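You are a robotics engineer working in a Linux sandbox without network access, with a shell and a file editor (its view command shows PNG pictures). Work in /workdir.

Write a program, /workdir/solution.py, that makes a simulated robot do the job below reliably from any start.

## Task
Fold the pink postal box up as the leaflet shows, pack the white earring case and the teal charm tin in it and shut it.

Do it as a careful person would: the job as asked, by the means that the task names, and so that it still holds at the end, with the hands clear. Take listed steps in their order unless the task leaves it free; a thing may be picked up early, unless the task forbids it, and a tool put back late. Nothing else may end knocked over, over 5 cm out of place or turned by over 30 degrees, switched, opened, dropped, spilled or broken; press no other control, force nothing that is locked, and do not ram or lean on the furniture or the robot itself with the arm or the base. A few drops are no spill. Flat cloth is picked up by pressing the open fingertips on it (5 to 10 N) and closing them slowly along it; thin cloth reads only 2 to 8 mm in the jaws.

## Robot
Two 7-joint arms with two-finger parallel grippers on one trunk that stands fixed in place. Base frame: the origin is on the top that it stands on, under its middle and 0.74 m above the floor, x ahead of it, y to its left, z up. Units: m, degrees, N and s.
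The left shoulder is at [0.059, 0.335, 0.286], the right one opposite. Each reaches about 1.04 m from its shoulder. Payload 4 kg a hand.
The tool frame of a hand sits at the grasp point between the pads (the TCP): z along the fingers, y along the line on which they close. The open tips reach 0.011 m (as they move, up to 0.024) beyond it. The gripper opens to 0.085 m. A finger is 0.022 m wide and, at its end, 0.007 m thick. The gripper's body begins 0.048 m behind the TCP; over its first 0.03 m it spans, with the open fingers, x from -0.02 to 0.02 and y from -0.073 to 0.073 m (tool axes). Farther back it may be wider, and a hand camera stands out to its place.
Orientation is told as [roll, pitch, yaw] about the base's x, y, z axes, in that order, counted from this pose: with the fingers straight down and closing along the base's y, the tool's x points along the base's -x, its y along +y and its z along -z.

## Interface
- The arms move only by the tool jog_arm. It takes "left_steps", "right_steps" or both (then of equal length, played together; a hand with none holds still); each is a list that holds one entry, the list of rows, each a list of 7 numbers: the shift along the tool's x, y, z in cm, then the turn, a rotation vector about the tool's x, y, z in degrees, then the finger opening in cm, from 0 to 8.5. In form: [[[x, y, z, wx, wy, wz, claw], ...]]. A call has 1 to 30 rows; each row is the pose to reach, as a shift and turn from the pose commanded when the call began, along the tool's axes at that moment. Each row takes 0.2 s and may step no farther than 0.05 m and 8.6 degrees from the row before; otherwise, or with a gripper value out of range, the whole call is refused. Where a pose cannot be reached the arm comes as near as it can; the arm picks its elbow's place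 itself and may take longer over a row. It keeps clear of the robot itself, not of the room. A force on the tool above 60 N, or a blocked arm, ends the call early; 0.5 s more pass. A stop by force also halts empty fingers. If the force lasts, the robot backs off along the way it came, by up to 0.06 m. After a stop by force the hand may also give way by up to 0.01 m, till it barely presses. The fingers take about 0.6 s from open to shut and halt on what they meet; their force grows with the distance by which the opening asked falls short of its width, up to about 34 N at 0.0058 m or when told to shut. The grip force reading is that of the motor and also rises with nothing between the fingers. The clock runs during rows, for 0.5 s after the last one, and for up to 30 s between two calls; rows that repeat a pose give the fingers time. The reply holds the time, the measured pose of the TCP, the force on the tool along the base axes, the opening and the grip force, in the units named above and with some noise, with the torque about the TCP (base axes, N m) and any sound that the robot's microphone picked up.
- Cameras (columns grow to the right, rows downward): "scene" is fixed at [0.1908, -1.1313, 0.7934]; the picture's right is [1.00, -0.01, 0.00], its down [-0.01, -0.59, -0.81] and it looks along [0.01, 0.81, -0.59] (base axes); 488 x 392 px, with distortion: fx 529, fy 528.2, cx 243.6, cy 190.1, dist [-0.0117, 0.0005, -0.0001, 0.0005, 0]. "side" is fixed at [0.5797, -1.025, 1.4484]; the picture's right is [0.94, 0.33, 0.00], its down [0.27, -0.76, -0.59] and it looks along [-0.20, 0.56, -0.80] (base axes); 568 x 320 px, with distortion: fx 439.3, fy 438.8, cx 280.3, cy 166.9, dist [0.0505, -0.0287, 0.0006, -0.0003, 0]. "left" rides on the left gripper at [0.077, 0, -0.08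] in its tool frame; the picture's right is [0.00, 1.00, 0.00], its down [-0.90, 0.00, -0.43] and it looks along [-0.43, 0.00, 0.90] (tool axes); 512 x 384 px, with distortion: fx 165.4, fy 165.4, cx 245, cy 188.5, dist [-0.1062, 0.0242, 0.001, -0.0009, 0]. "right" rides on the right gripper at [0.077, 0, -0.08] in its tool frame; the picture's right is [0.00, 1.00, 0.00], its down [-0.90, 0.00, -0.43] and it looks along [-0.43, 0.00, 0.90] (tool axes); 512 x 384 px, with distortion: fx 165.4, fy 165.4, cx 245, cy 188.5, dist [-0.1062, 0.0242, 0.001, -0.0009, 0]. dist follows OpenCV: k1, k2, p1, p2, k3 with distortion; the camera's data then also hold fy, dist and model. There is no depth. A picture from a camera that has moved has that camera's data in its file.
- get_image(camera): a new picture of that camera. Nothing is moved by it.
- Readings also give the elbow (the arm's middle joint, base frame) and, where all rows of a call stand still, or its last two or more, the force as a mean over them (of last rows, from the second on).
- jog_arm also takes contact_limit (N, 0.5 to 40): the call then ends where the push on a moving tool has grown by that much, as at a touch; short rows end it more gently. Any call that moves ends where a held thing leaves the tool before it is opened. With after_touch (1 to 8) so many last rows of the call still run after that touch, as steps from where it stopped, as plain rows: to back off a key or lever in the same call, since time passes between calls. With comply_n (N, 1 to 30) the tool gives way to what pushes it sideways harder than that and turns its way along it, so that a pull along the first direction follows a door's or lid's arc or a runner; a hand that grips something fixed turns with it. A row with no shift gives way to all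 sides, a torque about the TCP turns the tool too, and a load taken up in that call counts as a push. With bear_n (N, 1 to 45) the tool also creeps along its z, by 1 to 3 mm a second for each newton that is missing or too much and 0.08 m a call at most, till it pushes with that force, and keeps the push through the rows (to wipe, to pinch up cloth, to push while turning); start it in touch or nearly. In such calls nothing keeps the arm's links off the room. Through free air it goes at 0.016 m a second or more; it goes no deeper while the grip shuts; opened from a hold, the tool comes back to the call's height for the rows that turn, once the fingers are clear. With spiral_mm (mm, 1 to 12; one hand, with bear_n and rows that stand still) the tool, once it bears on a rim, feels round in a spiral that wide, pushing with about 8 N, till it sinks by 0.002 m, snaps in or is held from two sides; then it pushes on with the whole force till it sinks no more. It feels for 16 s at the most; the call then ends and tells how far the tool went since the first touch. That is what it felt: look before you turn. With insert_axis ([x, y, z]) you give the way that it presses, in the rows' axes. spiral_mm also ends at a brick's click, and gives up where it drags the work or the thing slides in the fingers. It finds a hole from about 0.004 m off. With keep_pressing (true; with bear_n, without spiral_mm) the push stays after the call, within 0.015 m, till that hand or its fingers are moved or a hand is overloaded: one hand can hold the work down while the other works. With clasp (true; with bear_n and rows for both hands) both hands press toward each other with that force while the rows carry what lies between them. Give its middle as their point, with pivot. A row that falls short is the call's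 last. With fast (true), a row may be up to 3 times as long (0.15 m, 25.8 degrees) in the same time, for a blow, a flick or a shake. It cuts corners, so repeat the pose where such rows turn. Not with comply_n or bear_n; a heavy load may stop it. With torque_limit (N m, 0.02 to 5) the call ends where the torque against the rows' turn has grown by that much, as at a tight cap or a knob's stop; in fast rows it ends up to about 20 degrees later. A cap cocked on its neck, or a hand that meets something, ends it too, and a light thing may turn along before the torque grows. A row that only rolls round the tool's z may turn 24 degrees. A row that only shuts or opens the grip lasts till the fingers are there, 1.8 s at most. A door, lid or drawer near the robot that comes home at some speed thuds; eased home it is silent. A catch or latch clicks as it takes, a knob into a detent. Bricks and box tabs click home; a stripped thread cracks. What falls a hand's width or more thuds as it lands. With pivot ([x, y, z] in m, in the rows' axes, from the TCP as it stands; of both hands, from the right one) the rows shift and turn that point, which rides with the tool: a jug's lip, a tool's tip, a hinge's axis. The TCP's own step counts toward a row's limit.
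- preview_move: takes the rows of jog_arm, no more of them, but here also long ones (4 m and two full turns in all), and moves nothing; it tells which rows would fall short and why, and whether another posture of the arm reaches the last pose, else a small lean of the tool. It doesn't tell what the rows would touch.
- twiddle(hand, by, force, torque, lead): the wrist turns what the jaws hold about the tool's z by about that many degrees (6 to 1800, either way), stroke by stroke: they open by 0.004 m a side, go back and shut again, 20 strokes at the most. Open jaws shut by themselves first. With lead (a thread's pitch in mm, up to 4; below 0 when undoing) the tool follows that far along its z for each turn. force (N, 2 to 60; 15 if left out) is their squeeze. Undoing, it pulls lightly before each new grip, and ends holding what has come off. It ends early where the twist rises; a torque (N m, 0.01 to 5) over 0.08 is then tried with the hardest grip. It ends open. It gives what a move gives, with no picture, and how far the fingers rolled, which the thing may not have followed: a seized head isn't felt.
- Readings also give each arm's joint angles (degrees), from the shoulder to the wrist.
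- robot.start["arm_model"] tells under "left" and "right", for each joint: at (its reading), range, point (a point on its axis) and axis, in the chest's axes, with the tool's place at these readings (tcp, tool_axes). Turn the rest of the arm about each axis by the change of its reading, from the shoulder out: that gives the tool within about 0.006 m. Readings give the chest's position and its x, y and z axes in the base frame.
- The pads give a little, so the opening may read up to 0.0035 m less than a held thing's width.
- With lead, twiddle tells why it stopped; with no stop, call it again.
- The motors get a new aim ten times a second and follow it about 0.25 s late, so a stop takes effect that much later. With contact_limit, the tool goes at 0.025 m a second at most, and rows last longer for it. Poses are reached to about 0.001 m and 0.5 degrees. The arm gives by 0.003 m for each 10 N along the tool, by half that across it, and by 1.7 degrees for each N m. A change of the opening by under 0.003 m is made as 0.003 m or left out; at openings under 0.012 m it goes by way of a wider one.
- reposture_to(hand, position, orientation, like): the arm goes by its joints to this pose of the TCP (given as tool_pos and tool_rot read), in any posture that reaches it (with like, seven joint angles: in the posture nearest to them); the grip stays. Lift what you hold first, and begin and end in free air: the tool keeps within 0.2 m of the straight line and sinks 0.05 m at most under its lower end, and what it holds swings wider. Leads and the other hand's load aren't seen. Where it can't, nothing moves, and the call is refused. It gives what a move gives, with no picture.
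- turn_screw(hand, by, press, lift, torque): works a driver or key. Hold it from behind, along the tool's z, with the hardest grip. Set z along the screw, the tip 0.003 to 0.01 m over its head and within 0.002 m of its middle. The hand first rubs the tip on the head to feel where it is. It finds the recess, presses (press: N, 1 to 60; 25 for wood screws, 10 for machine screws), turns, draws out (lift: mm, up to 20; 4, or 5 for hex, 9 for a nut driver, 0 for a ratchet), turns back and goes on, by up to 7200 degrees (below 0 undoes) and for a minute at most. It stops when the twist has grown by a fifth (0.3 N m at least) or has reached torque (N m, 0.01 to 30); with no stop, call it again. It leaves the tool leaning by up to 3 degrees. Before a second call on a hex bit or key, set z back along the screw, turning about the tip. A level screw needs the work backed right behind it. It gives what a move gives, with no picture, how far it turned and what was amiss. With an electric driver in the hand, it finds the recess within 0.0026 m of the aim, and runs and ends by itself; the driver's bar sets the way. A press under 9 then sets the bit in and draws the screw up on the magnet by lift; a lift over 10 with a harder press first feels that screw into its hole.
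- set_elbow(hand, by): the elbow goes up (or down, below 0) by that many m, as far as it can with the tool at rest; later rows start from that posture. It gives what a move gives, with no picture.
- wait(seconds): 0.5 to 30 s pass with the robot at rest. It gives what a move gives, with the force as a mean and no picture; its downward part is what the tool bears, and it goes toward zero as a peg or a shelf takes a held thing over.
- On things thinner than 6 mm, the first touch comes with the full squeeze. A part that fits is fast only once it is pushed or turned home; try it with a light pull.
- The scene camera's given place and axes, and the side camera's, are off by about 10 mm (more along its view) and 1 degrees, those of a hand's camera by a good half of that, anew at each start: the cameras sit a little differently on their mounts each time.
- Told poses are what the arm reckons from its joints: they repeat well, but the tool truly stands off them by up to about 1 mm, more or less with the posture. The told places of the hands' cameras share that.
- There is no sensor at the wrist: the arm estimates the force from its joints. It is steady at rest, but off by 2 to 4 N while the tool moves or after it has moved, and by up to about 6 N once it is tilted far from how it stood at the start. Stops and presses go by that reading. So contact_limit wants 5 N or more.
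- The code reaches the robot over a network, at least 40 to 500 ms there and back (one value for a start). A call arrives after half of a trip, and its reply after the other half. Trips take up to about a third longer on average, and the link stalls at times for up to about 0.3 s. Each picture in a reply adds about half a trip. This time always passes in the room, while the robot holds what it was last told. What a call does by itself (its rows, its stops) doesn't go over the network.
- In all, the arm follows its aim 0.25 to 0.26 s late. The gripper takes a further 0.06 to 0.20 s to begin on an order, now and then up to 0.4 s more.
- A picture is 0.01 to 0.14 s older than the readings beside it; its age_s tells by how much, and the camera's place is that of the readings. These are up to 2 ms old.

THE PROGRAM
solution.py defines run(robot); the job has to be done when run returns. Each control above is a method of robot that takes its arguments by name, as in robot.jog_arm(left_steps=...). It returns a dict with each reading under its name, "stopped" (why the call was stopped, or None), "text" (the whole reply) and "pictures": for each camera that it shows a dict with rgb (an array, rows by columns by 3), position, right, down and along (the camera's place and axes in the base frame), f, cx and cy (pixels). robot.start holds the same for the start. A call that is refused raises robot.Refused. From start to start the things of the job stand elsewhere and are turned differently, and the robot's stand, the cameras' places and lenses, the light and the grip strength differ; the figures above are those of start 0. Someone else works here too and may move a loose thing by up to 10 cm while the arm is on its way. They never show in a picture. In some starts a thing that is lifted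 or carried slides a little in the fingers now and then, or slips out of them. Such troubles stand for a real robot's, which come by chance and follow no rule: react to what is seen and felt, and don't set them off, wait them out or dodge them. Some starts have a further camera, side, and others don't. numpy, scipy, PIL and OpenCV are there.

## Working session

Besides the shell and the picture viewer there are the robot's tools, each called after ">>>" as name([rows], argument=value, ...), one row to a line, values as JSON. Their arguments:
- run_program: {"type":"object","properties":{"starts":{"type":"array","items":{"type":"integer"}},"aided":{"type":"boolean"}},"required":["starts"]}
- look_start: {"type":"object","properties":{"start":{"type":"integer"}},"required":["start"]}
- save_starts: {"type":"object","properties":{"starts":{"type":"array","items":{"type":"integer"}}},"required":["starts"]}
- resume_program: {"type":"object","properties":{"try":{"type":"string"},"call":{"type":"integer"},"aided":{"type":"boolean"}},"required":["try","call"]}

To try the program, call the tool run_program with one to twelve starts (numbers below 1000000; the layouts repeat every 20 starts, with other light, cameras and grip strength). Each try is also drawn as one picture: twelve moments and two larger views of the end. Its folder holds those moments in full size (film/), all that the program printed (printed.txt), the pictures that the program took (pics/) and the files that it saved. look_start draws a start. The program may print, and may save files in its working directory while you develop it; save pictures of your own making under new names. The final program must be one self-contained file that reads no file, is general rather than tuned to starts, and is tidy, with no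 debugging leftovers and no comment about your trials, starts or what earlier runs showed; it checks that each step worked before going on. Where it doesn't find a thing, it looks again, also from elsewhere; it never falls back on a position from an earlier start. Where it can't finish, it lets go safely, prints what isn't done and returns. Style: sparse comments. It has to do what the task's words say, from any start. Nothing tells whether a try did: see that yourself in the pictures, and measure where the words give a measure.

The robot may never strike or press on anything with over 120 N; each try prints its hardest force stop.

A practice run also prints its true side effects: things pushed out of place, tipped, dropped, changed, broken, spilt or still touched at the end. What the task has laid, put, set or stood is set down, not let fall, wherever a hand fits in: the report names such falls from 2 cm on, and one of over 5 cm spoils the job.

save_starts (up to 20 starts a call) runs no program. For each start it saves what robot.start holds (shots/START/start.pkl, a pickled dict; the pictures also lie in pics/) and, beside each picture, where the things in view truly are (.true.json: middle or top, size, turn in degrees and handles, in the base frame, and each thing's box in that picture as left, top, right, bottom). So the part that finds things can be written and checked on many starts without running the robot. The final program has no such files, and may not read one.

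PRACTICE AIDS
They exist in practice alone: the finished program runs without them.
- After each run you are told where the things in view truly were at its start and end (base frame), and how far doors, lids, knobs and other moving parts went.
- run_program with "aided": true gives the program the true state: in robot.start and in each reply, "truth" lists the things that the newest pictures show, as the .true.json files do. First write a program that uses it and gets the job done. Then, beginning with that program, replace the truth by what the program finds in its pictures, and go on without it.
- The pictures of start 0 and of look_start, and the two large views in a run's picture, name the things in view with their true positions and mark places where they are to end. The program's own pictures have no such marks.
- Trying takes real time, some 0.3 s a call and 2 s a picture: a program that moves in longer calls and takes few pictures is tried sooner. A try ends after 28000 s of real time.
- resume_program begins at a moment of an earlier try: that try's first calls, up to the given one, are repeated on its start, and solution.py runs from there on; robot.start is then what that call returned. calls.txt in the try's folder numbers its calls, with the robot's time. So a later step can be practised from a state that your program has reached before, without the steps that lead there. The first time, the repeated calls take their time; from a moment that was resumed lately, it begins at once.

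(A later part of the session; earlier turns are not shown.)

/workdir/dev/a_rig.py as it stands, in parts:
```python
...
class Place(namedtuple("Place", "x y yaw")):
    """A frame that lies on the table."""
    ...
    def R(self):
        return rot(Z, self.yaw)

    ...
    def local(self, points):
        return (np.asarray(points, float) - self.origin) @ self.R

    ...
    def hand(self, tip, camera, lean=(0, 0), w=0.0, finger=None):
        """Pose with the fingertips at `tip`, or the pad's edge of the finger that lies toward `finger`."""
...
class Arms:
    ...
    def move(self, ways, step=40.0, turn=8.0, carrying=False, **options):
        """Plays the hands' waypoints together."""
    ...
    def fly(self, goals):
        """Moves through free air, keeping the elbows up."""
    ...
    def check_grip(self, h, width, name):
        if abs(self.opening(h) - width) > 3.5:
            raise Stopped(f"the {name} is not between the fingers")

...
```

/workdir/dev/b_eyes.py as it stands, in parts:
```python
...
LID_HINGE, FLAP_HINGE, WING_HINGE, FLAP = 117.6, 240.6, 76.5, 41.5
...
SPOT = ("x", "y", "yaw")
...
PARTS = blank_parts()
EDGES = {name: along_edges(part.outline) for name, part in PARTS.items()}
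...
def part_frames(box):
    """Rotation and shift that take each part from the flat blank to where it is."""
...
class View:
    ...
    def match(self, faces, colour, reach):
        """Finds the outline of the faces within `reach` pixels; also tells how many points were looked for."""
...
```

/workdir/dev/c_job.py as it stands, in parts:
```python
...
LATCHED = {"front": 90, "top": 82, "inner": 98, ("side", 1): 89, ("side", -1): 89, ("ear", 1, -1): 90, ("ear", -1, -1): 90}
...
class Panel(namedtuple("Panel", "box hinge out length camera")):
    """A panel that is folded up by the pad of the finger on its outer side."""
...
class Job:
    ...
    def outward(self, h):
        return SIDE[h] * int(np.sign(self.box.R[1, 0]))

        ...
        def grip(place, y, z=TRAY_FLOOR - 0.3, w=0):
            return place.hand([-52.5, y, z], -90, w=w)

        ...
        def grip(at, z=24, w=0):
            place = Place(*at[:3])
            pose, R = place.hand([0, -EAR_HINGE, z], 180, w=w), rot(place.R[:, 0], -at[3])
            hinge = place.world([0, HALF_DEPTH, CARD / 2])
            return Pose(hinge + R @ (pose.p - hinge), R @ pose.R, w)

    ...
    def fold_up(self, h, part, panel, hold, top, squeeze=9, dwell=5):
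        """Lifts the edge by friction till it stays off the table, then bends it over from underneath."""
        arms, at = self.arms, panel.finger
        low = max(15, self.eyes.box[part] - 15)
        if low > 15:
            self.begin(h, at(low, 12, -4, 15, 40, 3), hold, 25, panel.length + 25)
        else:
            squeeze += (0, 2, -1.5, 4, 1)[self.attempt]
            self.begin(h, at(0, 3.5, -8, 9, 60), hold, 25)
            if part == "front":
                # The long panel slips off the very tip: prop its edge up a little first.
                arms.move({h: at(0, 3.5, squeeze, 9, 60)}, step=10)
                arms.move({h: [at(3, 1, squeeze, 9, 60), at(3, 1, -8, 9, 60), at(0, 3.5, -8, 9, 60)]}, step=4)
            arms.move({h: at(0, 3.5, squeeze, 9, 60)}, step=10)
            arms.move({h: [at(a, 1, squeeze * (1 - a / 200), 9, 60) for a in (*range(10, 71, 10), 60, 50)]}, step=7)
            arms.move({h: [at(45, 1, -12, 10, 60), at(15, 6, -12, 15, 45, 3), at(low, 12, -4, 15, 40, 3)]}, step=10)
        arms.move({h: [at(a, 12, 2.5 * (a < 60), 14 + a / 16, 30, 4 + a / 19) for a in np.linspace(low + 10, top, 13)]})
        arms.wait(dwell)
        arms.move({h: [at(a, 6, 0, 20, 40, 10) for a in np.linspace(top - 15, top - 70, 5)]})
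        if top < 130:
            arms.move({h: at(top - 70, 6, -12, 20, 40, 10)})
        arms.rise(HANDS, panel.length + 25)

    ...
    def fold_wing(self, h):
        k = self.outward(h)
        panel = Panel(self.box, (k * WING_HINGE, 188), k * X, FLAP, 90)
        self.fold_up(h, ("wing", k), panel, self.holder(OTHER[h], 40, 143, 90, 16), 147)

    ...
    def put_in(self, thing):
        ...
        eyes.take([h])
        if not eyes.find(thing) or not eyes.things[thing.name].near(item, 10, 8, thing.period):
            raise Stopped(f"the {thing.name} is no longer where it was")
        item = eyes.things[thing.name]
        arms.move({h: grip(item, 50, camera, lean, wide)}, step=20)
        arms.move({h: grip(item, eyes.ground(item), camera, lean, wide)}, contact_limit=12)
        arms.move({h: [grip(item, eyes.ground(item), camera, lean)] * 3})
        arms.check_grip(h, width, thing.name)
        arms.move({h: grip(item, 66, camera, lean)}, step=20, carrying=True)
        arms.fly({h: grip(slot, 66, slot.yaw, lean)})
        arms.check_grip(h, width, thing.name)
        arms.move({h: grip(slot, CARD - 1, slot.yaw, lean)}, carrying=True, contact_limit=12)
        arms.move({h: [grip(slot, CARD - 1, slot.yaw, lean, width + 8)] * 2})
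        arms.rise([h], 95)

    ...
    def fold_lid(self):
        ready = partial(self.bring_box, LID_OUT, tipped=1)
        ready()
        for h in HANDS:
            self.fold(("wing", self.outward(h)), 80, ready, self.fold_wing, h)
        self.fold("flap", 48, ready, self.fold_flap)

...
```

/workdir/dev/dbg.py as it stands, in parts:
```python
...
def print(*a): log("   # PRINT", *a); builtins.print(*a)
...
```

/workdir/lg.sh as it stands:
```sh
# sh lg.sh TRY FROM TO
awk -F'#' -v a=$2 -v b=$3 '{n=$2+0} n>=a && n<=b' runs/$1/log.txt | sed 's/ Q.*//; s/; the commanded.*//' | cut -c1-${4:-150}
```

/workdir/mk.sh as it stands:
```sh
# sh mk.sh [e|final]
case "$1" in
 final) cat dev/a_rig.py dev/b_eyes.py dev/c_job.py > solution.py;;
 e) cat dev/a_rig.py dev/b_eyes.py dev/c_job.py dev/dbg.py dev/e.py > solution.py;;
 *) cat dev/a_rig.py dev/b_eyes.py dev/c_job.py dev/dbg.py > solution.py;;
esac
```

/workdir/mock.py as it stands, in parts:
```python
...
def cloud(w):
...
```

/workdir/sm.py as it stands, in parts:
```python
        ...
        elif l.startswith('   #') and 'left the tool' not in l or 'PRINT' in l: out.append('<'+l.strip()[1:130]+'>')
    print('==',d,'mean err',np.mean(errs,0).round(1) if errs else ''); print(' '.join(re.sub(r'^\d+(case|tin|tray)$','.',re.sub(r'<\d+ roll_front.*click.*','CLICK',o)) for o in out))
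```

>>> run_program(starts=[103,124,109,111,135,118], aided=true)

```text
start 103: the program ran to its end; ended at 801 s after 415 calls; force stops 0; side effects: none; picture: runs/065_start103/film.png
truly, at the start (base frame, m): pink postal box middle [0.303, -0.097, 0.002], turned 107.0 degrees; white earring case middle [0.273, 0.176, 0.017], turned -78.0 degrees; pink postal box inside top [0.301, -0.097, 0.003], turned 107.0 degrees; teal charm tin middle [0.187, 0.158, 0.017], turned -78.0 degrees; pink postal box wall top middle [0.418, -0.061, 0.002], turned to -0.0 degrees (shut 90.0, open 0.0); pink postal box inner wall middle [0.445, -0.052, 0.002], turned to -0.0 degrees (shut 90.0, open 0.0); pink postal box front wall middle [0.391, -0.069, 0.002], turned to -0.0 degrees (shut 90.0, open 0.0); pink postal box left front ear middle [0.423, -0.171, 0.002], turned to -0.0 degrees (shut 90.0, open 0.0); pink postal box left side middle [0.334, -0.199, 0.002], turned to -0.0 degrees (shut 90.0, open 0.0); pink postal box right front ear middle [0.359, 0.033, 0.002], turned to -0.0 degrees (shut 90.0, open 0.0); pink postal box right side middle [0.271, 0.005, 0.002], turned to -0.0 degrees (shut 90.0, open 0.0); pink postal box left back ear middle [0.247, -0.226, 0.002], turned to 0.0 degrees (shut 90.0, open 0.0); pink postal box back wall middle [0.214, -0.124, 0.002], turned to -0.0 degrees (shut 90.0, open 0.0); order board middle [0.229, 0.167, 0.006], turned -78.0 degrees; pink postal box right back ear middle [0.183, -0.022, 0.002], turned to 0.0 degrees (shut 90.0, open 0.0); pink postal box lid middle [0.131, -0.15, 0.002], turned to -0.0 degrees (shut 90.0, open 0.0)
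truly, at the end (base frame, m): pink postal box middle [0.241, -0.102, 0.002], turned -113.0 degrees; white earring case middle [0.23, -0.133, 0.012], turned 158.0 degrees; pink postal box inside top [0.243, -0.103, 0.003], turned -113.0 degrees; teal charm tin middle [0.254, -0.072, 0.012], turned 160.0 degrees; pink postal box left lid wing middle [0.275, -0.032, 0.03], turned to 88.0 degrees (shut 90.0, open 0.0); pink postal box left side middle [0.273, -0.027, 0.027], turned to 89.6 degrees (shut 90.0, open 0.0); pink postal box lid middle [0.247, -0.105, 0.05], turned to 93.8 degrees (shut 90.0, open 0.0); pink postal box wall top middle [0.183, -0.078, 0.053], turned to 82.1 degrees (shut 90.0, open 0.0); pink postal box left front ear middle [0.203, -0.03, 0.027], turned to 89.6 degrees (shut 90.0, open 0.0); pink postal box left back ear middle [0.32, -0.078, 0.027], turned to 89.5 degrees (shut 90.0, open 0.0); pink postal box inner wall middle [0.186, -0.079, 0.028], turned to 97.0 degrees (shut 90.0, open 0.0); order board middle [0.232, 0.165, 0.006], turned -78.0 degrees; pink postal box lid flap middle [0.19, -0.081, 0.026], turned to 86.2 degrees (shut 90.0, open 0.0); pink postal box front wall middle [0.18, -0.076, 0.027], turned to 89.5 degrees (shut 90.0, open 0.0); pink postal box back wall middle [0.303, -0.129, 0.027], turned to 88.9 degrees (shut 90.0, open 0.0); pink postal box right front ear middle [0.162, -0.126, 0.027], turned to 89.6 degrees (shut 90.0, open 0.0)
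truly, parts that move: pink postal box wall top turns from 90 (shut) to 0 (open) degrees: -0 at the start, -0 to 97.4 on the way, 82.1 at the end; pink postal box inner wall turns from 90 (shut) to 0 (open) degrees: -0 at the start, -0 to 108.9 on the way, 97 at the end; pink postal box front wall turns from 90 (shut) to 0 (open) degrees: -0 at the start, -0 to 91.9 on the way, 89.5 at the end; pink postal box left front ear turns from 90 (shut) to 0 (open) degrees: -0 at the start, -25.3 to 144.1 on the way, 89.6 at the end; pink postal box left side turns from 90 (shut) to 0 (open) degrees: -0 at the start, -0 to 145.3 on the way, 89.6 at the end; pink postal box right front ear turns from 90 (shut) to 0 (open) degrees: -0 at the start, -26.4 to 146 on the way, 89.6 at the end; pink postal box right side turns from 90 (shut) to 0 (open) degrees: -0 at the start, -0 to 145.7 on the way, 89.6 at the end; pink postal box left back ear turns from 90 (shut) to 0 (open) degrees: 0 at the start, -25.3 to 151.5 on the way, 89.5 at the end
The box is folded, packed and shut.

start 124: the program ran to its end; ended at 804 s after 445 calls; force stops 0; side effects: none; picture: runs/065_start124/film.png
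truly, at the start (base frame, m): pink postal box middle [0.307, -0.156, 0.002], turned 112.0 degrees; white earring case middle [0.217, 0.107, 0.017], turned 107.0 degrees; pink postal box inside top [0.305, -0.157, 0.003], turned 112.0 degrees; teal charm tin middle [0.302, 0.132, 0.017], turned 107.0 degrees; pink postal box left front ear middle [0.433, -0.22, 0.002], turned to -0.0 degrees (shut 90.0, open 0.0); pink postal box left side middle [0.348, -0.256, 0.002], turned to -0.0 degrees (shut 90.0, open 0.0); pink postal box right front ear middle [0.352, -0.022, 0.002], turned to -0.0 degrees (shut 90.0, open 0.0); order board middle [0.261, 0.12, 0.006], turned 107.0 degrees; pink postal box wall top middle [0.419, -0.11, 0.002], turned to -0.0 degrees (shut 90.0, open 0.0); pink postal box front wall middle [0.392, -0.121, 0.002], turned to -0.0 degrees (shut 90.0, open 0.0); pink postal box inner wall middle [0.445, -0.1, 0.002], turned to -0.0 degrees (shut 90.0, open 0.0); pink postal box left back ear middle [0.263, -0.29, 0.002], turned to 0.0 degrees (shut 90.0, open 0.0); pink postal box right side middle [0.266, -0.057, 0.002], turned to -0.0 degrees (shut 90.0, open 0.0); pink postal box back wall middle [0.222, -0.191, 0.002], turned to -0.0 degrees (shut 90.0, open 0.0); pink postal box left lid wing middle [0.175, -0.314, 0.002], turned to 0.0 degrees (shut 90.0, open 0.0); pink postal box right back ear middle [0.181, -0.092, 0.002], turned to 0.0 degrees (shut 90.0, open 0.0)
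truly, at the end (base frame, m): pink postal box middle [0.24, -0.099, 0.002], turned -110.0 degrees; white earring case middle [0.229, -0.134, 0.012], turned -19.0 degrees; pink postal box inside top [0.242, -0.1, 0.003], turned -110.0 degrees; teal charm tin middle [0.25, -0.073, 0.012], turned -19.0 degrees; pink postal box left lid wing middle [0.269, -0.027, 0.03], turned to 88.0 degrees (shut 90.0, open 0.0); pink postal box left side middle [0.268, -0.022, 0.027], turned to 89.6 degrees (shut 90.0, open 0.0); pink postal box lid middle [0.245, -0.101, 0.049], turned to 93.2 degrees (shut 90.0, open 0.0); pink postal box wall top middle [0.18, -0.078, 0.053], turned to 82.2 degrees (shut 90.0, open 0.0); pink postal box left back ear middle [0.318, -0.07, 0.027], turned to 89.6 degrees (shut 90.0, open 0.0); pink postal box left front ear middle [0.198, -0.028, 0.027], turned to 89.6 degrees (shut 90.0, open 0.0); pink postal box inner wall middle [0.184, -0.079, 0.028], turned to 96.9 degrees (shut 90.0, open 0.0); pink postal box lid flap middle [0.187, -0.08, 0.025], turned to 87.0 degrees (shut 90.0, open 0.0); pink postal box back wall middle [0.303, -0.121, 0.027], turned to 89.9 degrees (shut 90.0, open 0.0); pink postal box front wall middle [0.177, -0.077, 0.027], turned to 89.5 degrees (shut 90.0, open 0.0); order board middle [0.26, 0.119, 0.006], turned 107.0 degrees; pink postal box right front ear middle [0.163, -0.127, 0.027], turned to 89.6 degrees (shut 90.0, open 0.0)
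truly, parts that move: pink postal box left front ear turns from 90 (shut) to 0 (open) degrees: -0 at the start, -25 to 146.5 on the way, 89.6 at the end; pink postal box left side turns from 90 (shut) to 0 (open) degrees: -0 at the start, -0 to 145.2 on the way, 89.6 at the end; pink postal box right front ear turns from 90 (shut) to 0 (open) degrees: -0 at the start, -27.9 to 145.3 on the way, 89.6 at the end; pink postal box wall top turns from 90 (shut) to 0 (open) degrees: -0 at the start, -0 to 97.3 on the way, 82.2 at the end; pink postal box front wall turns from 90 (shut) to 0 (open) degrees: -0 at the start, -0 to 91.5 on the way, 89.5 at the end; pink postal box inner wall turns from 90 (shut) to 0 (open) degrees: -0 at the start, -0 to 109.6 on the way, 96.9 at the end; pink postal box left back ear turns from 90 (shut) to 0 (open) degrees: 0 at the start, -25 to 150.9 on the way, 89.6 at the end; pink postal box right side turns from 90 (shut) to 0 (open) degrees: -0 at the start, -0 to 146.5 on the way, 89.7 at the end
Interrupted: stopped in row 3 (left hand): the held thing left the tool; the commanded pose is now the measured one
The box is folded, packed and shut.

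start 109: the program ran to its end; ended at 861 s after 410 calls; force stops 0; side effects: none; picture: runs/065_start109/film.png
truly, at the start (base frame, m): pink postal box middle [0.238, -0.12, 0.002], turned 92.0 degrees; white earring case middle [0.232, 0.166, 0.017], turned 131.0 degrees; pink postal box inside top [0.237, -0.12, 0.003], turned 92.0 degrees; teal charm tin middle [0.298, 0.224, 0.017], turned 131.0 degrees; pink postal box inner wall middle [0.388, -0.113, 0.002], turned to -0.0 degrees (shut 90.0, open 0.0); pink postal box wall top middle [0.359, -0.114, 0.002], turned to -0.0 degrees (shut 90.0, open 0.0); pink postal box front wall middle [0.33, -0.116, 0.002], turned to -0.0 degrees (shut 90.0, open 0.0); order board middle [0.266, 0.196, 0.006], turned 131.0 degrees; pink postal box left front ear middle [0.335, -0.223, 0.002], turned to -0.0 degrees (shut 90.0, open 0.0); pink postal box right front ear middle [0.326, -0.009, 0.002], turned to -0.0 degrees (shut 90.0, open 0.0); pink postal box left side middle [0.243, -0.227, 0.002], turned to -0.0 degrees (shut 90.0, open 0.0); pink postal box right side middle [0.234, -0.012, 0.002], turned to -0.0 degrees (shut 90.0, open 0.0)
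truly, at the end (base frame, m): pink postal box middle [0.244, -0.102, 0.002], turned -114.0 degrees; white earring case middle [0.231, -0.133, 0.012], turned -24.0 degrees; pink postal box inside top [0.245, -0.102, 0.003], turned -114.0 degrees; teal charm tin middle [0.257, -0.071, 0.012], turned -27.0 degrees; pink postal box left lid wing middle [0.279, -0.032, 0.031], turned to 88.0 degrees (shut 90.0, open 0.0); pink postal box left side middle [0.277, -0.027, 0.027], turned to 89.6 degrees (shut 90.0, open 0.0); pink postal box lid middle [0.249, -0.104, 0.05], turned to 93.9 degrees (shut 90.0, open 0.0); pink postal box wall top middle [0.186, -0.076, 0.053], turned to 82.5 degrees (shut 90.0, open 0.0); pink postal box left front ear middle [0.207, -0.028, 0.027], turned to 89.6 degrees (shut 90.0, open 0.0); pink postal box left back ear middle [0.323, -0.079, 0.027], turned to 89.5 degrees (shut 90.0, open 0.0); order board middle [0.267, 0.195, 0.006], turned 131.0 degrees; pink postal box inner wall middle [0.189, -0.077, 0.028], turned to 96.7 degrees (shut 90.0, open 0.0); pink postal box lid flap middle [0.193, -0.079, 0.026], turned to 86.1 degrees (shut 90.0, open 0.0); pink postal box front wall middle [0.183, -0.075, 0.027], turned to 89.5 degrees (shut 90.0, open 0.0); pink postal box back wall middle [0.305, -0.129, 0.027], turned to 88.7 degrees (shut 90.0, open 0.0); pink postal box right front ear middle [0.165, -0.124, 0.027], turned to 89.6 degrees (shut 90.0, open 0.0)
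truly, parts that move: pink postal box inner wall turns from 90 (shut) to 0 (open) degrees: -0 at the start, -0 to 109.9 on the way, 96.7 at the end; pink postal box wall top turns from 90 (shut) to 0 (open) degrees: -0 at the start, -0 to 97.2 on the way, 82.5 at the end; pink postal box front wall turns from 90 (shut) to 0 (open) degrees: -0 at the start, -0 to 90.9 on the way, 89.5 at the end; pink postal box left front ear turns from 90 (shut) to 0 (open) degrees: -0 at the start, -27.9 to 146.2 on the way, 89.6 at the end; pink postal box right front ear turns from 90 (shut) to 0 (open) degrees: -0 at the start, -26.9 to 145.6 on the way, 89.6 at the end; pink postal box left side turns from 90 (shut) to 0 (open) degrees: -0 at the start, -0 to 146.5 on the way, 89.6 at the end; pink postal box right side turns from 90 (shut) to 0 (open) degrees: -0 at the start, -0 to 145.9 on the way, 89.6 at the end; pink postal box back wall turns from 90 (shut) to 0 (open) degrees: -0 at the start, -0.2 to 90.5 on the way, 88.7 at the end
The box is folded, packed and shut.

start 111: the program ran to its end; ended at 825 s after 434 calls; force stops 0; side effects: none; picture: runs/065_start111/film.png
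truly, at the start (base frame, m): pink postal box middle [0.216, -0.129, 0.002], turned 31.0 degrees; white earring case middle [0.417, 0.024, 0.017], turned -149.0 degrees; pink postal box inside top [0.215, -0.127, 0.003], turned 31.0 degrees; teal charm tin middle [0.373, 0.1, 0.017], turned -149.0 degrees; pink postal box inner wall middle [0.293, -0.257, 0.002], turned to -0.0 degrees (shut 90.0, open 0.0); pink postal box right front ear middle [0.355, -0.152, 0.002], turned to -0.0 degrees (shut 90.0, open 0.0); order board middle [0.394, 0.063, 0.006], turned -149.0 degrees; pink postal box wall top middle [0.279, -0.232, 0.002], turned to -0.0 degrees (shut 90.0, open 0.0); pink postal box front wall middle [0.264, -0.208, 0.002], turned to -0.0 degrees (shut 90.0, open 0.0); pink postal box right side middle [0.307, -0.073, 0.002], turned to -0.0 degrees (shut 90.0, open 0.0); pink postal box right back ear middle [0.259, 0.005, 0.002], turned to 0.0 degrees (shut 90.0, open 0.0); pink postal box left front ear middle [0.172, -0.263, 0.002], turned to -0.0 degrees (shut 90.0, open 0.0); pink postal box right lid wing middle [0.203, 0.077, 0.002], turned to 0.0 degrees (shut 90.0, open 0.0); pink postal box left side middle [0.124, -0.185, 0.002], turned to -0.0 degrees (shut 90.0, open 0.0); pink postal box back wall middle [0.168, -0.05, 0.002], turned to -0.0 degrees (shut 90.0, open 0.0); pink postal box lid middle [0.122, 0.024, 0.002], turned to -0.0 degrees (shut 90.0, open 0.0)
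truly, at the end (base frame, m): pink postal box middle [0.242, -0.101, 0.002], turned -112.0 degrees; white earring case middle [0.231, -0.134, 0.012], turned -21.0 degrees; pink postal box inside top [0.244, -0.102, 0.003], turned -112.0 degrees; teal charm tin middle [0.254, -0.073, 0.012], turned -23.0 degrees; pink postal box left lid wing middle [0.274, -0.03, 0.03], turned to 88.0 degrees (shut 90.0, open 0.0); pink postal box left side middle [0.273, -0.025, 0.027], turned to 89.7 degrees (shut 90.0, open 0.0); pink postal box lid middle [0.247, -0.103, 0.049], turned to 93.1 degrees (shut 90.0, open 0.0); pink postal box wall top middle [0.183, -0.078, 0.053], turned to 82.4 degrees (shut 90.0, open 0.0); pink postal box left front ear middle [0.203, -0.029, 0.027], turned to 89.6 degrees (shut 90.0, open 0.0); pink postal box left back ear middle [0.321, -0.075, 0.027], turned to 89.6 degrees (shut 90.0, open 0.0); pink postal box inner wall middle [0.187, -0.079, 0.028], turned to 96.7 degrees (shut 90.0, open 0.0); pink postal box lid flap middle [0.19, -0.08, 0.025], turned to 87.0 degrees (shut 90.0, open 0.0); pink postal box front wall middle [0.18, -0.076, 0.027], turned to 89.5 degrees (shut 90.0, open 0.0); pink postal box back wall middle [0.304, -0.126, 0.027], turned to 89.9 degrees (shut 90.0, open 0.0); pink postal box right front ear middle [0.164, -0.126, 0.027], turned to 89.6 degrees (shut 90.0, open 0.0); pink postal box right back ear middle [0.282, -0.174, 0.027], turned to 89.6 degrees (shut 90.0, open 0.0)
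truly, parts that move: pink postal box inner wall turns from 90 (shut) to 0 (open) degrees: -0 at the start, -0 to 110 on the way, 96.7 at the end; pink postal box right front ear turns from 90 (shut) to 0 (open) degrees: -0 at the start, -25.9 to 145.6 on the way, 89.6 at the end; pink postal box wall top turns from 90 (shut) to 0 (open) degrees: -0 at the start, -0 to 97.1 on the way, 82.4 at the end; pink postal box front wall turns from 90 (shut) to 0 (open) degrees: -0 at the start, -0 to 91.2 on the way, 89.5 at the end; pink postal box right side turns from 90 (shut) to 0 (open) degrees: -0 at the start, -0 to 145.5 on the way, 89.6 at the end; pink postal box right back ear turns from 90 (shut) to 0 (open) degrees: 0 at the start, -25.9 to 151.7 on the way, 89.6 at the end; pink postal box left front ear turns from 90 (shut) to 0 (open) degrees: -0 at the start, -27.9 to 145.1 on the way, 89.6 at the end; pink postal box right lid wing turns from 90 (shut) to 0 (open) degrees: 0 at the start, 0 to 147.9 on the way, 88 at the end
The box is folded, packed and shut.

start 135: the program ran to its end; ended at 1079 s after 518 calls; force stops 1, the hardest at 60 N; side effects: pb board was pushed out of place; picture: runs/065_start135/film.png
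truly, at the start (base frame, m): pink postal box middle [0.133, -0.197, 0.002], turned 50.0 degrees; white earring case middle [0.237, 0.024, 0.017], turned 37.0 degrees; pink postal box inside top [0.131, -0.196, 0.003], turned 50.0 degrees; teal charm tin middle [0.29, -0.046, 0.017], turned 37.0 degrees; order board middle [0.264, -0.012, 0.006], turned 37.0 degrees; pink postal box right front ear middle [0.273, -0.176, 0.002], turned to -0.0 degrees (shut 90.0, open 0.0); pink postal box right side middle [0.202, -0.116, 0.002], turned to -0.0 degrees (shut 90.0, open 0.0); pink postal box right back ear middle [0.132, -0.056, 0.002], turned to 0.0 degrees (shut 90.0, open 0.0); pink postal box front wall middle [0.203, -0.257, 0.002], turned to -0.0 degrees (shut 90.0, open 0.0); pink postal box wall top middle [0.225, -0.276, 0.002], turned to -0.0 degrees (shut 90.0, open 0.0); pink postal box inner wall middle [0.247, -0.294, 0.002], turned to -0.0 degrees (shut 90.0, open 0.0); pink postal box right lid wing middle [0.056, -0.006, 0.002], turned to 0.0 degrees (shut 90.0, open 0.0); pink postal box back wall middle [0.062, -0.138, 0.002], turned to -0.0 degrees (shut 90.0, open 0.0)
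truly, at the end (base frame, m): pink postal box middle [0.191, -0.073, 0.002], turned -116.0 degrees; white earring case middle [0.183, -0.108, 0.012], turned -25.0 degrees; pink postal box inside top [0.192, -0.073, 0.003], turned -116.0 degrees; teal charm tin middle [0.215, -0.047, 0.012], turned -24.0 degrees; pink postal box left lid wing middle [0.323, -0.05, 0.106], turned to 86.9 degrees (shut 90.0, open 0.0); pink postal box lid flap middle [0.313, -0.132, 0.169], turned to 60.2 degrees (shut 90.0, open 0.0); pink postal box lid middle [0.304, -0.127, 0.096], turned to 20.6 degrees (shut 90.0, open 0.0); pink postal box left back ear middle [0.271, -0.052, 0.027], turned to 88.1 degrees (shut 90.0, open 0.0); pink postal box left side middle [0.226, 0.001, 0.027], turned to 89.5 degrees (shut 90.0, open 0.0); order board middle [0.29, 0.238, 0.006], turned 90.0 degrees; pink postal box right lid wing middle [0.254, -0.194, 0.105], turned to 75.0 degrees (shut 90.0, open 0.0); pink postal box back wall middle [0.266, -0.109, 0.02], turned to 46.7 degrees (shut 90.0, open 0.0); pink postal box wall top middle [0.133, -0.045, 0.053], turned to 83.0 degrees (shut 90.0, open 0.0); pink postal box left front ear middle [0.156, 0.002, 0.027], turned to 89.6 degrees (shut 90.0, open 0.0); pink postal box inner wall middle [0.137, -0.047, 0.028], turned to 96.1 degrees (shut 90.0, open 0.0); pink postal box right back ear middle [0.225, -0.149, 0.028], turned to 87.6 degrees (shut 90.0, open 0.0)
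truly, parts that move: pink postal box right front ear turns from 90 (shut) to 0 (open) degrees: -0 at the start, -26.7 to 143.6 on the way, 89.6 at the end; pink postal box right side turns from 90 (shut) to 0 (open) degrees: -0 at the start, -0 to 145.8 on the way, 88.8 at the end; pink postal box right back ear turns from 90 (shut) to 0 (open) degrees: 0 at the start, -26.7 to 151.2 on the way, 87.6 at the end; pink postal box front wall turns from 90 (shut) to 0 (open) degrees: -0 at the start, -0 to 91.4 on the way, 89.5 at the end; pink postal box wall top turns from 90 (shut) to 0 (open) degrees: -0 at the start, -0 to 97.2 on the way, 83 at the end; pink postal box inner wall turns from 90 (shut) to 0 (open) degrees: -0 at the start, -0 to 109.6 on the way, 96.1 at the end; pink postal box right lid wing turns from 90 (shut) to 0 (open) degrees: 0 at the start, 0 to 139.6 on the way, 75 at the end; pink postal box back wall turns from 90 (shut) to 0 (open) degrees: -0 at the start, -0.2 to 90.9 on the way, 46.7 at the end
Interrupted: stopped in row 6 (right hand): the force on the tool changed by as much as was asked; the commanded pose now lies on the row's line, as far along as the tool got
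Interrupted: stopped in row 6 (right hand): the force on the tool changed by as much as was asked; the commanded pose now lies on the row's line, as far along as the tool got
Interrupted: stopped in row 6 (right hand): the force on the tool changed by as much as was asked; the commanded pose now lies on the row's line, as far along as the tool got
Interrupted: stopped in row 2 (left hand): the force on the tool passed its limit at 60 N (the readings are from after the stop); the commanded pose is now the measured one
Gave up, as it did not work in 4 attempts. Not done: shut the lid; put the tray back and check the lid.

start 118: the program ran to its end; ended at 762 s after 418 calls; force stops 0; side effects: none; picture: runs/065_start118/film.png
truly, at the start (base frame, m): pink postal box middle [0.295, -0.139, 0.002], turned 113.0 degrees; white earring case middle [0.275, 0.156, 0.017], turned 104.0 degrees; pink postal box inside top [0.294, -0.139, 0.003], turned 113.0 degrees; teal charm tin middle [0.361, 0.177, 0.017], turned 104.0 degrees; pink postal box left front ear middle [0.422, -0.202, 0.002], turned to -0.0 degrees (shut 90.0, open 0.0); pink postal box inner wall middle [0.434, -0.081, 0.002], turned to -0.0 degrees (shut 90.0, open 0.0); pink postal box wall top middle [0.407, -0.092, 0.002], turned to -0.0 degrees (shut 90.0, open 0.0); pink postal box front wall middle [0.381, -0.103, 0.002], turned to -0.0 degrees (shut 90.0, open 0.0); pink postal box left side middle [0.337, -0.238, 0.002], turned to -0.0 degrees (shut 90.0, open 0.0); order board middle [0.319, 0.167, 0.006], turned 104.0 degrees; pink postal box left back ear middle [0.252, -0.273, 0.002], turned to 0.0 degrees (shut 90.0, open 0.0); pink postal box right front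 ear middle [0.34, -0.004, 0.002], turned to -0.0 degrees (shut 90.0, open 0.0); pink postal box back wall middle [0.21, -0.174, 0.002], turned to -0.0 degrees (shut 90.0, open 0.0); pink postal box right side middle [0.254, -0.04, 0.002], turned to -0.0 degrees (shut 90.0, open 0.0); pink postal box left lid wing middle [0.164, -0.297, 0.002], turned to 0.0 degrees (shut 90.0, open 0.0); pink postal box right back ear middle [0.17, -0.075, 0.002], turned to 0.0 degrees (shut 90.0, open 0.0)
truly, at the end (base frame, m): pink postal box middle [0.246, -0.101, 0.002], turned -114.0 degrees; white earring case middle [0.233, -0.133, 0.012], turned -23.0 degrees; pink postal box inside top [0.247, -0.102, 0.003], turned -114.0 degrees; teal charm tin middle [0.258, -0.072, 0.012], turned -17.0 degrees; pink postal box left lid wing middle [0.28, -0.031, 0.03], turned to 88.0 degrees (shut 90.0, open 0.0); pink postal box left side middle [0.279, -0.027, 0.027], turned to 89.6 degrees (shut 90.0, open 0.0); pink postal box lid middle [0.25, -0.103, 0.049], turned to 92.8 degrees (shut 90.0, open 0.0); pink postal box wall top middle [0.188, -0.076, 0.053], turned to 82.1 degrees (shut 90.0, open 0.0); pink postal box left front ear middle [0.209, -0.028, 0.027], turned to 89.6 degrees (shut 90.0, open 0.0); pink postal box left back ear middle [0.325, -0.078, 0.027], turned to 89.8 degrees (shut 90.0, open 0.0); order board middle [0.319, 0.166, 0.006], turned 104.0 degrees; pink postal box inner wall middle [0.191, -0.077, 0.028], turned to 97.0 degrees (shut 90.0, open 0.0); pink postal box lid flap middle [0.194, -0.079, 0.025], turned to 87.4 degrees (shut 90.0, open 0.0); pink postal box front wall middle [0.185, -0.075, 0.027], turned to 89.5 degrees (shut 90.0, open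 0.0); pink postal box back wall middle [0.307, -0.128, 0.027], turned to 90.3 degrees (shut 90.0, open 0.0); pink postal box right front ear middle [0.167, -0.124, 0.027], turned to 89.6 degrees (shut 90.0, open 0.0)
truly, parts that move: pink postal box left front ear turns from 90 (shut) to 0 (open) degrees: -0 at the start, -26.1 to 144.1 on the way, 89.6 at the end; pink postal box inner wall turns from 90 (shut) to 0 (open) degrees: -0 at the start, -0 to 110.7 on the way, 97 at the end; pink postal box wall top turns from 90 (shut) to 0 (open) degrees: -0 at the start, -0 to 96.2 on the way, 82.1 at the end; pink postal box front wall turns from 90 (shut) to 0 (open) degrees: -0 at the start, -0 to 91.8 on the way, 89.5 at the end; pink postal box left side turns from 90 (shut) to 0 (open) degrees: -0 at the start, -0 to 145.6 on the way, 89.6 at the end; pink postal box left back ear turns from 90 (shut) to 0 (open) degrees: 0 at the start, -26.1 to 150.1 on the way, 89.8 at the end; pink postal box right front ear turns from 90 (shut) to 0 (open) degrees: -0 at the start, -27.9 to 145.6 on the way, 89.6 at the end; pink postal box back wall turns from 90 (shut) to 0 (open) degrees: -0 at the start, -0 to 90.5 on the way, 90.3 at the end
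The box is folded, packed and shut.
```

```bash
cd /workdir && python3 sm.py 6
```

```text
== runs/065_start118 mean err [ 0.1 -0.8  0.2]
26(297,-139,113) . . . 57(271,-107,115) 67(289,-8,96) 77(297,-2,92) 100(297,-2,92) 117 s+:87/87 132 s-:86/86 144 e+-:87/83 157 e--:86/82 179 front:40/40 CLICK 202(299,-2,92) 218(197,-1,270) 231 e-+:87/86 243 e++:89/88 259 back:42/43 275 w-:83/85 290 w+:83/84 311 flap:56/59 323(248,-101,257) 327(248,-101,257) 327case? . . . . 354(248,-101,257) . 354tin? . . 375(247,-100,257) . . 397 w-:81/88 . . 418(246,-101,246) < PRINT The box is folded, packed and shut.>
== runs/065_start124 mean err [-0.7 -1.3  0.2]
26(307,-157,112) . . . 57(272,-108,117) 69(290,-8,96) 81(297,-1,92) 103(298,-1,92) <116 overhead+10 ELBOW 368> 120 s+:87/87 136 s-:86/86 149 e+-:86/83 163 e--:90/83 186 front:40/40 CLICK 210(300,-2,92) 226(198,-2,270) 240 e-+:87/87 253 e++:89/89 269 back:42/43 284 w-:85/86 299 w+:82/84 319 flap:55/59 331(248,-101,257) 335(248,-101,257) 335case? . . . . 362(246,-101,257) . 362tin? . . < PRINT Interrupted: stopped in row 3 (left hand): the held thing left the tool; the commanded pose is now the measured one> 380(246,-101,257) . 380tin? . . 402(244,-100,257) . . 425 back:83/90 w-:80/88 . . 445 w-:81/88 < PRINT The box is folded, packed and shut.>
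== runs/065_start103 mean err [ 0.8  0.5 -0.1]
29(304,-96,107) . . . 61(297,-11,95) 72(300,-2,92) 95(300,-2,91) 111 s+:87/86 126 s-:86/86 138 e+-:87/83 151 e--:92/83 173 front:41/40 CLICK 196(303,-4,91) 212(198,-2,270) 226 e-+:90/87 239 e++:88/87 255 back:42/43 270 w-:85/86 285 w+:83/85 307 flap:57/60 319(248,-101,257) 323(248,-101,257) 323case? . . . . 350(248,-101,257) . 350tin? . . 371(246,-100,257) . . 394 w-:82/88 . . 415 w-:81/88 < PRINT The box is folded, packed and shut.>
== runs/065_start111 mean err [0.3 0.  0.4]
29(217,-129,31) . . . 67(249,-104,35) 80(304,-15,77) 90(301,-1,87) 112(302,-1,87) 127 s+:86/86 142 s-:86/87 154 e+-:91/84 166 e--:93/83 188 front:39/40 CLICK 213(303,-2,86) 230(197,-2,271) 243 e-+:89/88 255 e++:89/87 271 back:41/43 287 w-:83/85 302 w+:85/86 322 flap:55/59 334(247,-101,258) 338(247,-101,258) 338case? . . . . 365(247,-101,258) . 365tin? . . 388(245,-101,258) . . 411(244,-100,249) . . 434(244,-100,249) < PRINT The box is folded, packed and shut.>
== runs/065_start109 mean err [-0.3  0.3 -0.2]
26(238,-119,92) . . . 58(289,-28,99) 68(299,-4,92) 90(299,-5,92) 106 s+:87/86 121 s-:86/87 133 e+-:87/84 146 e--:93/84 169 front:41/41 CLICK 193(301,-5,92) 209(196,0,270) 222 e-+:89/88 234 e++:90/88 250 back:42/43 266 w-:85/86 281 w+:84/86 301 flap:58/60 313(247,-101,257) 317(247,-101,257) 317case? . . . . 344(247,-101,257) . 344tin? . . 366(244,-100,257) . . 389 w-:80/88 . . 410 w-:81/88 < PRINT The box is folded, packed and shut.>
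== runs/065_start135 mean err [ 7.6 -5.2  1. ]
27(132,-197,49) . . . 58(232,-125,61) 68(252,-100,62) 78(295,-18,82) 88(299,-3,87) 110(299,-3,87) 125 s+:87/86 140 s-:87/87 152 e+-:85/83 165 e--:93/84 187 front:40/40 CLICK 210(301,-5,86) 227(197,-2,270) 240 e-+:89/88 252 e++:91/88 268 back:41/43 284 w-:86/87 299 w+:80/81 321 flap:56/60 333(247,-100,257) 337(248,-100,257) 337case? . . . . 364(247,-100,257) . 364tin? . . 385(246,-100,257) . . <398 push_lid+25 ["stopped in row 6 (right hand): the force on the tool changed by as much as was asked; the commanded pose now li> < PRINT Interrupted: stopped in row 6 (right hand): the force on the tool changed by as much as was asked; the commanded pose now > 405LOSTa0.30(63.0, -43.1, 11.7) back:38/46 lid:0/20 410LOSTa0.38(63.0, -43.1, 11.6) back:38/45 lid:0/19 415LOSTa0.47(63.0, -43.1, 11.7)(246,-100,257) 420LOSTa0.46(63.0, -43.1, 11.6)(246,-100,257) 425(182,-56,245) 439(248,-101,257) <451 push_lid+25 ["stopped in row 6 (right hand): the force on the tool changed by as much as was asked; the commanded pose now li> < PRINT Interrupted: stopped in row 6 (right hand): the force on the tool changed by as much as was asked; the commanded pose now > 457a0.65 back:58/47 flap:86/60 470 back:60/46 flap:87/60 <483 push_lid+25 ["stopped in row 6 (right hand): the force on the tool changed by as much as was asked; the commanded pose now li> < PRINT Interrupted: stopped in row 6 (right hand): the force on the tool changed by as much as was asked; the commanded pose now > 490(178,-63,240) 502(248,-101,257) <511 push_lid+22 ['stopped in row 2 (left hand): the force on the tool passed its limit at 60 N (the readings are from after the s> < PRINT Interrupted: stopped in row 2 (left hand): the force on the tool passed its limit at 60 N (the readings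 are from after the> 517(190,-72,244) < PRINT Gave up, as it did not work in 4 attempts. Not done: shut the lid; put the tray back and check the lid.>
```

```bash
cd /workdir; for s in 124 135; do mkdir -p data/065_$s; cp runs/065_start$s/look*.pkl data/065_$s/; done; sh lg.sh 065_start135 288 293; sh lg.sh 065_start135 392 400 170; sh lg.sh 065_start135 507 512 170; echo; sh lg.sh 065_start124 371 376;  echo; sh lg.sh 065_start118 382 392 170
```

```text
#288 fold_up+13 F-2,1,26 F1,-14,10 w62.8
#289 fold_up+14 box(216,4,47,-90,43) llw=97 rlw=39 F-2,-1,24 F0,-6,4 w61.6
#290 fold_up+15 rlw=22 F-2,-1,24 F-2,-2,4 w40.3
#291 fold_up+16 rlw=139 F-2,-1,24 F-2,-1,5 w30.4
#292 fold_up+17 F-2,-1,24 F-1,-1,5 w30.4
#293 fold_up+18 rlw=81 F-2,-1,24 F2,1,-2 w40.3
#392 push_lid+17 F2,1,14 F-3,1,-1
#393 push_lid+18 box(248,-100,5,-103,3) case(241,-133,16,-13,3) tin(255,-68,15,-11,3) bw=91 l=41 rbe=94 F-3,3,12 F8,-4,7
#394 push_lid+20 box(234,-96,2,-108,0) case(225,-128,12,-18,0) tin(245,-64,12,-16,0) iw=97 l=36 rbe=91 rlw=79 wt=82 F-9,8,28 F0,-0,0
#395 push_lid+21 l=41 rbe=95 F-9,8,27 F13,-6,24
#396 push_lid+22 box(221,-89,2,-111,0) case(212,-122,12,-21,0) tin(236,-59,12,-19,0) lbe=100 rbe=100 rlw=78 F0,-2,-1 F1,-0,9
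#397 push_lid+23 l=38 lf=101 rbe=92 F-2,3,0 F2,-1,11
   #398 push_lid+25 ["stopped in row 6 (right hand): the force on the tool changed by as much as was asked
#398 push_lid+25 box(216,-88,2,-113,0) case(205,-120,12,-23,0) tin(231,-58,12,-21,0) l=35 lf=86 rbe=90 F-2,-1,1 F-1,0,4
#399 repeat+12 box(178,-64,2,-121,0) case(164,-95,12,-31,0) tin(198,-37,12,-29,0) bw=68 lbe=88 l=24 lf=60 rbe=88 F0,-2,-1 F-1,-0,-1
#507 push_lid+17 F1,1,13 F-3,1,-1
#508 push_lid+18 box(250,-101,3,-103,2) case(249,-137,14,-12,2) tin(267,-71,13,-11,2) bw=91 l=41 rbe=91 F-0,2,13 F8,-4,9
#509 push_lid+20 box(240,-98,2,-106,0) case(238,-134,12,-15,0) tin(260,-69,12,-15,0) F-6,4,19 F-0,-1,0
#510 push_lid+21 rbe=97 F-6,3,19 F15,-11,29
   #511 push_lid+22 ['stopped in row 2 (left hand): the force on the tool passed its limit at 60 N (the readings are from after the stop)
#511 push_lid+22 box(235,-96,2,-106,0) case(233,-132,12,-16,0) tin(256,-67,12,-15,0) l=38 rbe=92 F0,-1,7 F-2,-0,-0
#512 repeat+12 box(191,-73,2,-115,0) case(184,-109,12,-24,0) tin(216,-47,12,-24,0) bw=69 l=26 rbe=88 F-0,-1,-2 F-2,0,-1

#371 put_in+22 F0,-1,-0 w70.7 F1,-1,0
#372 put_in+23 F0,-1,0 w70.7 F1,-1,0
#373 put_in+24 F-0,0,0 w53.6 F1,-1,0
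   #374 put_in+26 ['stopped in row 3 (left hand): the held thing left the tool
#374 put_in+26 tin(334,237,17,94,0) F2,0,-2 w46.3 F1,-1,0
#375 repeat+12 F1,0,-2 w46.3 F1,-1,0

#382 push_lid+17 F-1,4,14 F0,0,2
#383 push_lid+18 bw=90 llw=86 l=48 rbe=90 rlw=86 F-1,3,13 F2,0,1
#384 push_lid+20 box(248,-100,2,-104,0) case(241,-132,12,-14,0) tin(256,-69,12,-8,0) F-3,3,2 F2,0,1
#385 push_lid+21 l=62 F-3,2,1 F2,1,1
#386 push_lid+22 lbe=90 F-0,1,-1 F1,1,1
#387 push_lid+23 box(252,-102,2,-110,0) case(241,-134,12,-19,0) tin(262,-73,12,-14,0) lf=96 F-3,3,0 F2,0,2
#388 push_lid+25 box(249,-102,2,-113,0) case(236,-133,12,-23,0) tin(261,-73,12,-17,0) llw=88 l=75 lf=100 F-2,3,-0 F3,-1,3
#389 push_lid+26 F2,1,-1 F2,0,3
#390 push_lid+27 box(246,-101,2,-114,0) case(233,-133,12,-23,0) tin(258,-72,12,-17,0) l=93 lf=88 F2,1,-0 F2,-2,6
#391 push_lid+28 rlw=88 F1,1,-0 F2,-1,6
#392 push_lid+29 F2,1,-1 F1,1,-0
```

```bash
cd /workdir && for f in runs/06[45]*/log.txt; do grep -E "^#[0-9]+ (begin|fold_up)" $f | grep -oE "(begin\+.|up\+[0-9]+).* (llw|rlw)=[0-9]+" | sed 's/ [a-z]*(.*)//; s/ \(l\|bw\|lf\)=[-0-9]*//g; s/lw=//g; s/up+//; s/begin/b/' | grep -vE "^1[45] [lr][2-5][0-9]$" | tr '\n' ','; echo; done
cat > /tmp/hc.py <<'E'
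import os,sys; os.chdir('/workdir'); sys.path.insert(0,'.')
from mock import *
exec(open('dev/b_eyes.py').read()); exec(open('dev/c_job.py').read())
B=Place(0,0,0)
def C(p): return cloud(p.w)@p.R.T+p.p
box=dict.fromkeys([*SPOT,"tipped",*PARTS],0.); box.update(LATCHED); box.update({'back':43,'tipped':1,('wing',-1):87,('ear',1,1):88,('ear',-1,1):88})
F=part_frames(box); P=lambda ns:np.concatenate([EDGES[n][0]@F[n][0].T+F[n][1] for n in ns])
for wy,x,y,l in ((188,40,143,16),(188,30,143,12),(192,30,138,12),(195,28,138,12),(198,26,140,12),(198,30,136,12)):
    at=Panel(B,(WING_HINGE,wy),X,FLAP,90).finger
    H=B.hand([-x,y,3],90,(-l,10)); c=C(H); T=cKDTree(c); o=[]
    for p in (at(153,12,0,23.5,30,12),at(138,6,0,20,40,10),at(100,12,0,20,30,9)):
        d,i=T.query(C(p)); j=d.argmin(); o.append(round(d[j]))
    print((wy,x,y,l),o,'wing',T.query(P([('wing',-1)]))[0].min().round(),'body',T.query(P([('ear',-1,1),('ear',1,1),('side',-1)]))[0].min().round())
E
python3 /tmp/hc.py
```

```text
16 l12,16 l148,18 l87,15 r18,16 r145,18 r85,
16 l145,18 l86,16 r148,18 r87,
16 l12,16 l150,18 l88,b+5 l91,16 r144,18 r85,21 l88,
16 l147,18 l86,b+5 l88,16 r146,18 r85,21 l86,
16 l147,18 l86,16 r146,18 r85,
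16 l147,18 l86,b+5 l88,16 r146,18 r86,21 l86,
16 l145,18 l85,16 r147,18 r86,
16 l146,18 l85,15 l84 r26,16 r144,18 r84,
16 l147,18 l86,16 r144,18 r84,
16 l148,18 l87,b+5 l89,14 l97 r39,16 r139,18 r81,21 l87,
(188, 40, 143, 16) [17, 4, 32] wing 5.0 body 34.0
(188, 30, 143, 12) [8, 4, 15] wing 4.0 body 36.0
(192, 30, 138, 12) [17, 10, 19] wing 7.0 body 31.0
(195, 28, 138, 12) [19, 13, 19] wing 7.0 body 30.0
(198, 26, 140, 12) [20, 13, 19] wing 6.0 body 32.0
(198, 30, 136, 12) [24, 18, 24] wing 7.0 body 29.0
```

```bash
cd /workdir && python3 - <<'E'
p='dev/c_job.py'; s=open(p).read()
def rep(a,b,n=1):
    global s
    assert s.count(a)==n,(a,s.count(a)); s=s.replace(a,b)
rep("at(0, 3.5, -8, 9, 60), hold, 25)","at(0, 3.5, -8, 9, 60), hold, 30)")
rep("143, 90, 16), 147)","141, 90, 15), 151, dwell=6)")
rep('("wing", self.outward(h)), 80','("wing", self.outward(h)), 83')
rep('''        arms.move({h: grip(item, 66, camera, lean)}, step=20, carrying=True)
        arms.fly({h: grip(slot, 66, slot.yaw, lean)})
        arms.check_grip(h, width, thing.name)
''','''        # The thing travels low and is lifted only to cross the wall.
        stop, height = (box.at(-135, 2), 38) if box.local(item.origin)[0] < -150 else (slot, 66)
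        arms.move({h: grip(item, height, camera, lean)}, step=20, carrying=True)
        arms.fly({h: grip(stop, height, slot.yaw, lean)})
        arms.check_grip(h, width, thing.name)
        arms.move({h: [grip(*at, slot.yaw, lean) for at in ((stop, 66), (slot, 66), (slot, 62))]}, carrying=True)
''')
open(p,'w').write(s)
E
sh mk.sh; for i in 3 5; do python3 mock.py $i 600 | grep -E '^   #|^t |Error' | tr -s '\n ' ' '; done
python3 - <<'E'
s=open('/workdir/sm.py').read()
s=s.replace("    print('==',d","""    ok=r'\\d+( ?(s.:8[4-9]|e..:(8[2-9]|9\\d)|front:(39|4[0-3])|back:4[1-4]|w.:(8[5-9]|9[01])|flap:(5[4-9]|6[0-2]))(/\\d+)?| w-:(79|8\\d)/88|\\(24\\d,-(9[89]|10\\d),2[45]\\d\\)|(case|tin)\\?)$'
    out=['+' if re.match(ok,o) else o for o in out]
    print('==',d""")
open('/workdir/sm.py','w').write(s)
E
```

```text
 #55 fold_up+14 ['hands=5'] #68 fold_up+14 ['hands=5'] #126 roll_front+28 ['hands=3'] #189 fold_up+18 ['hands=4'] #202 fold_up+18 ['hands=4'] # PRINT The box is folded, packed and shut. t 641.6000000000073  #71 fold_up+14 ['hands=5'] #83 fold_up+14 ['hands=5'] #141 roll_front+28 ['hands=3'] #204 fold_up+18 ['hands=4'] #217 fold_up+18 ['hands=4'] # PRINT The box is folded, packed and shut. t 689.2000000000147 
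```

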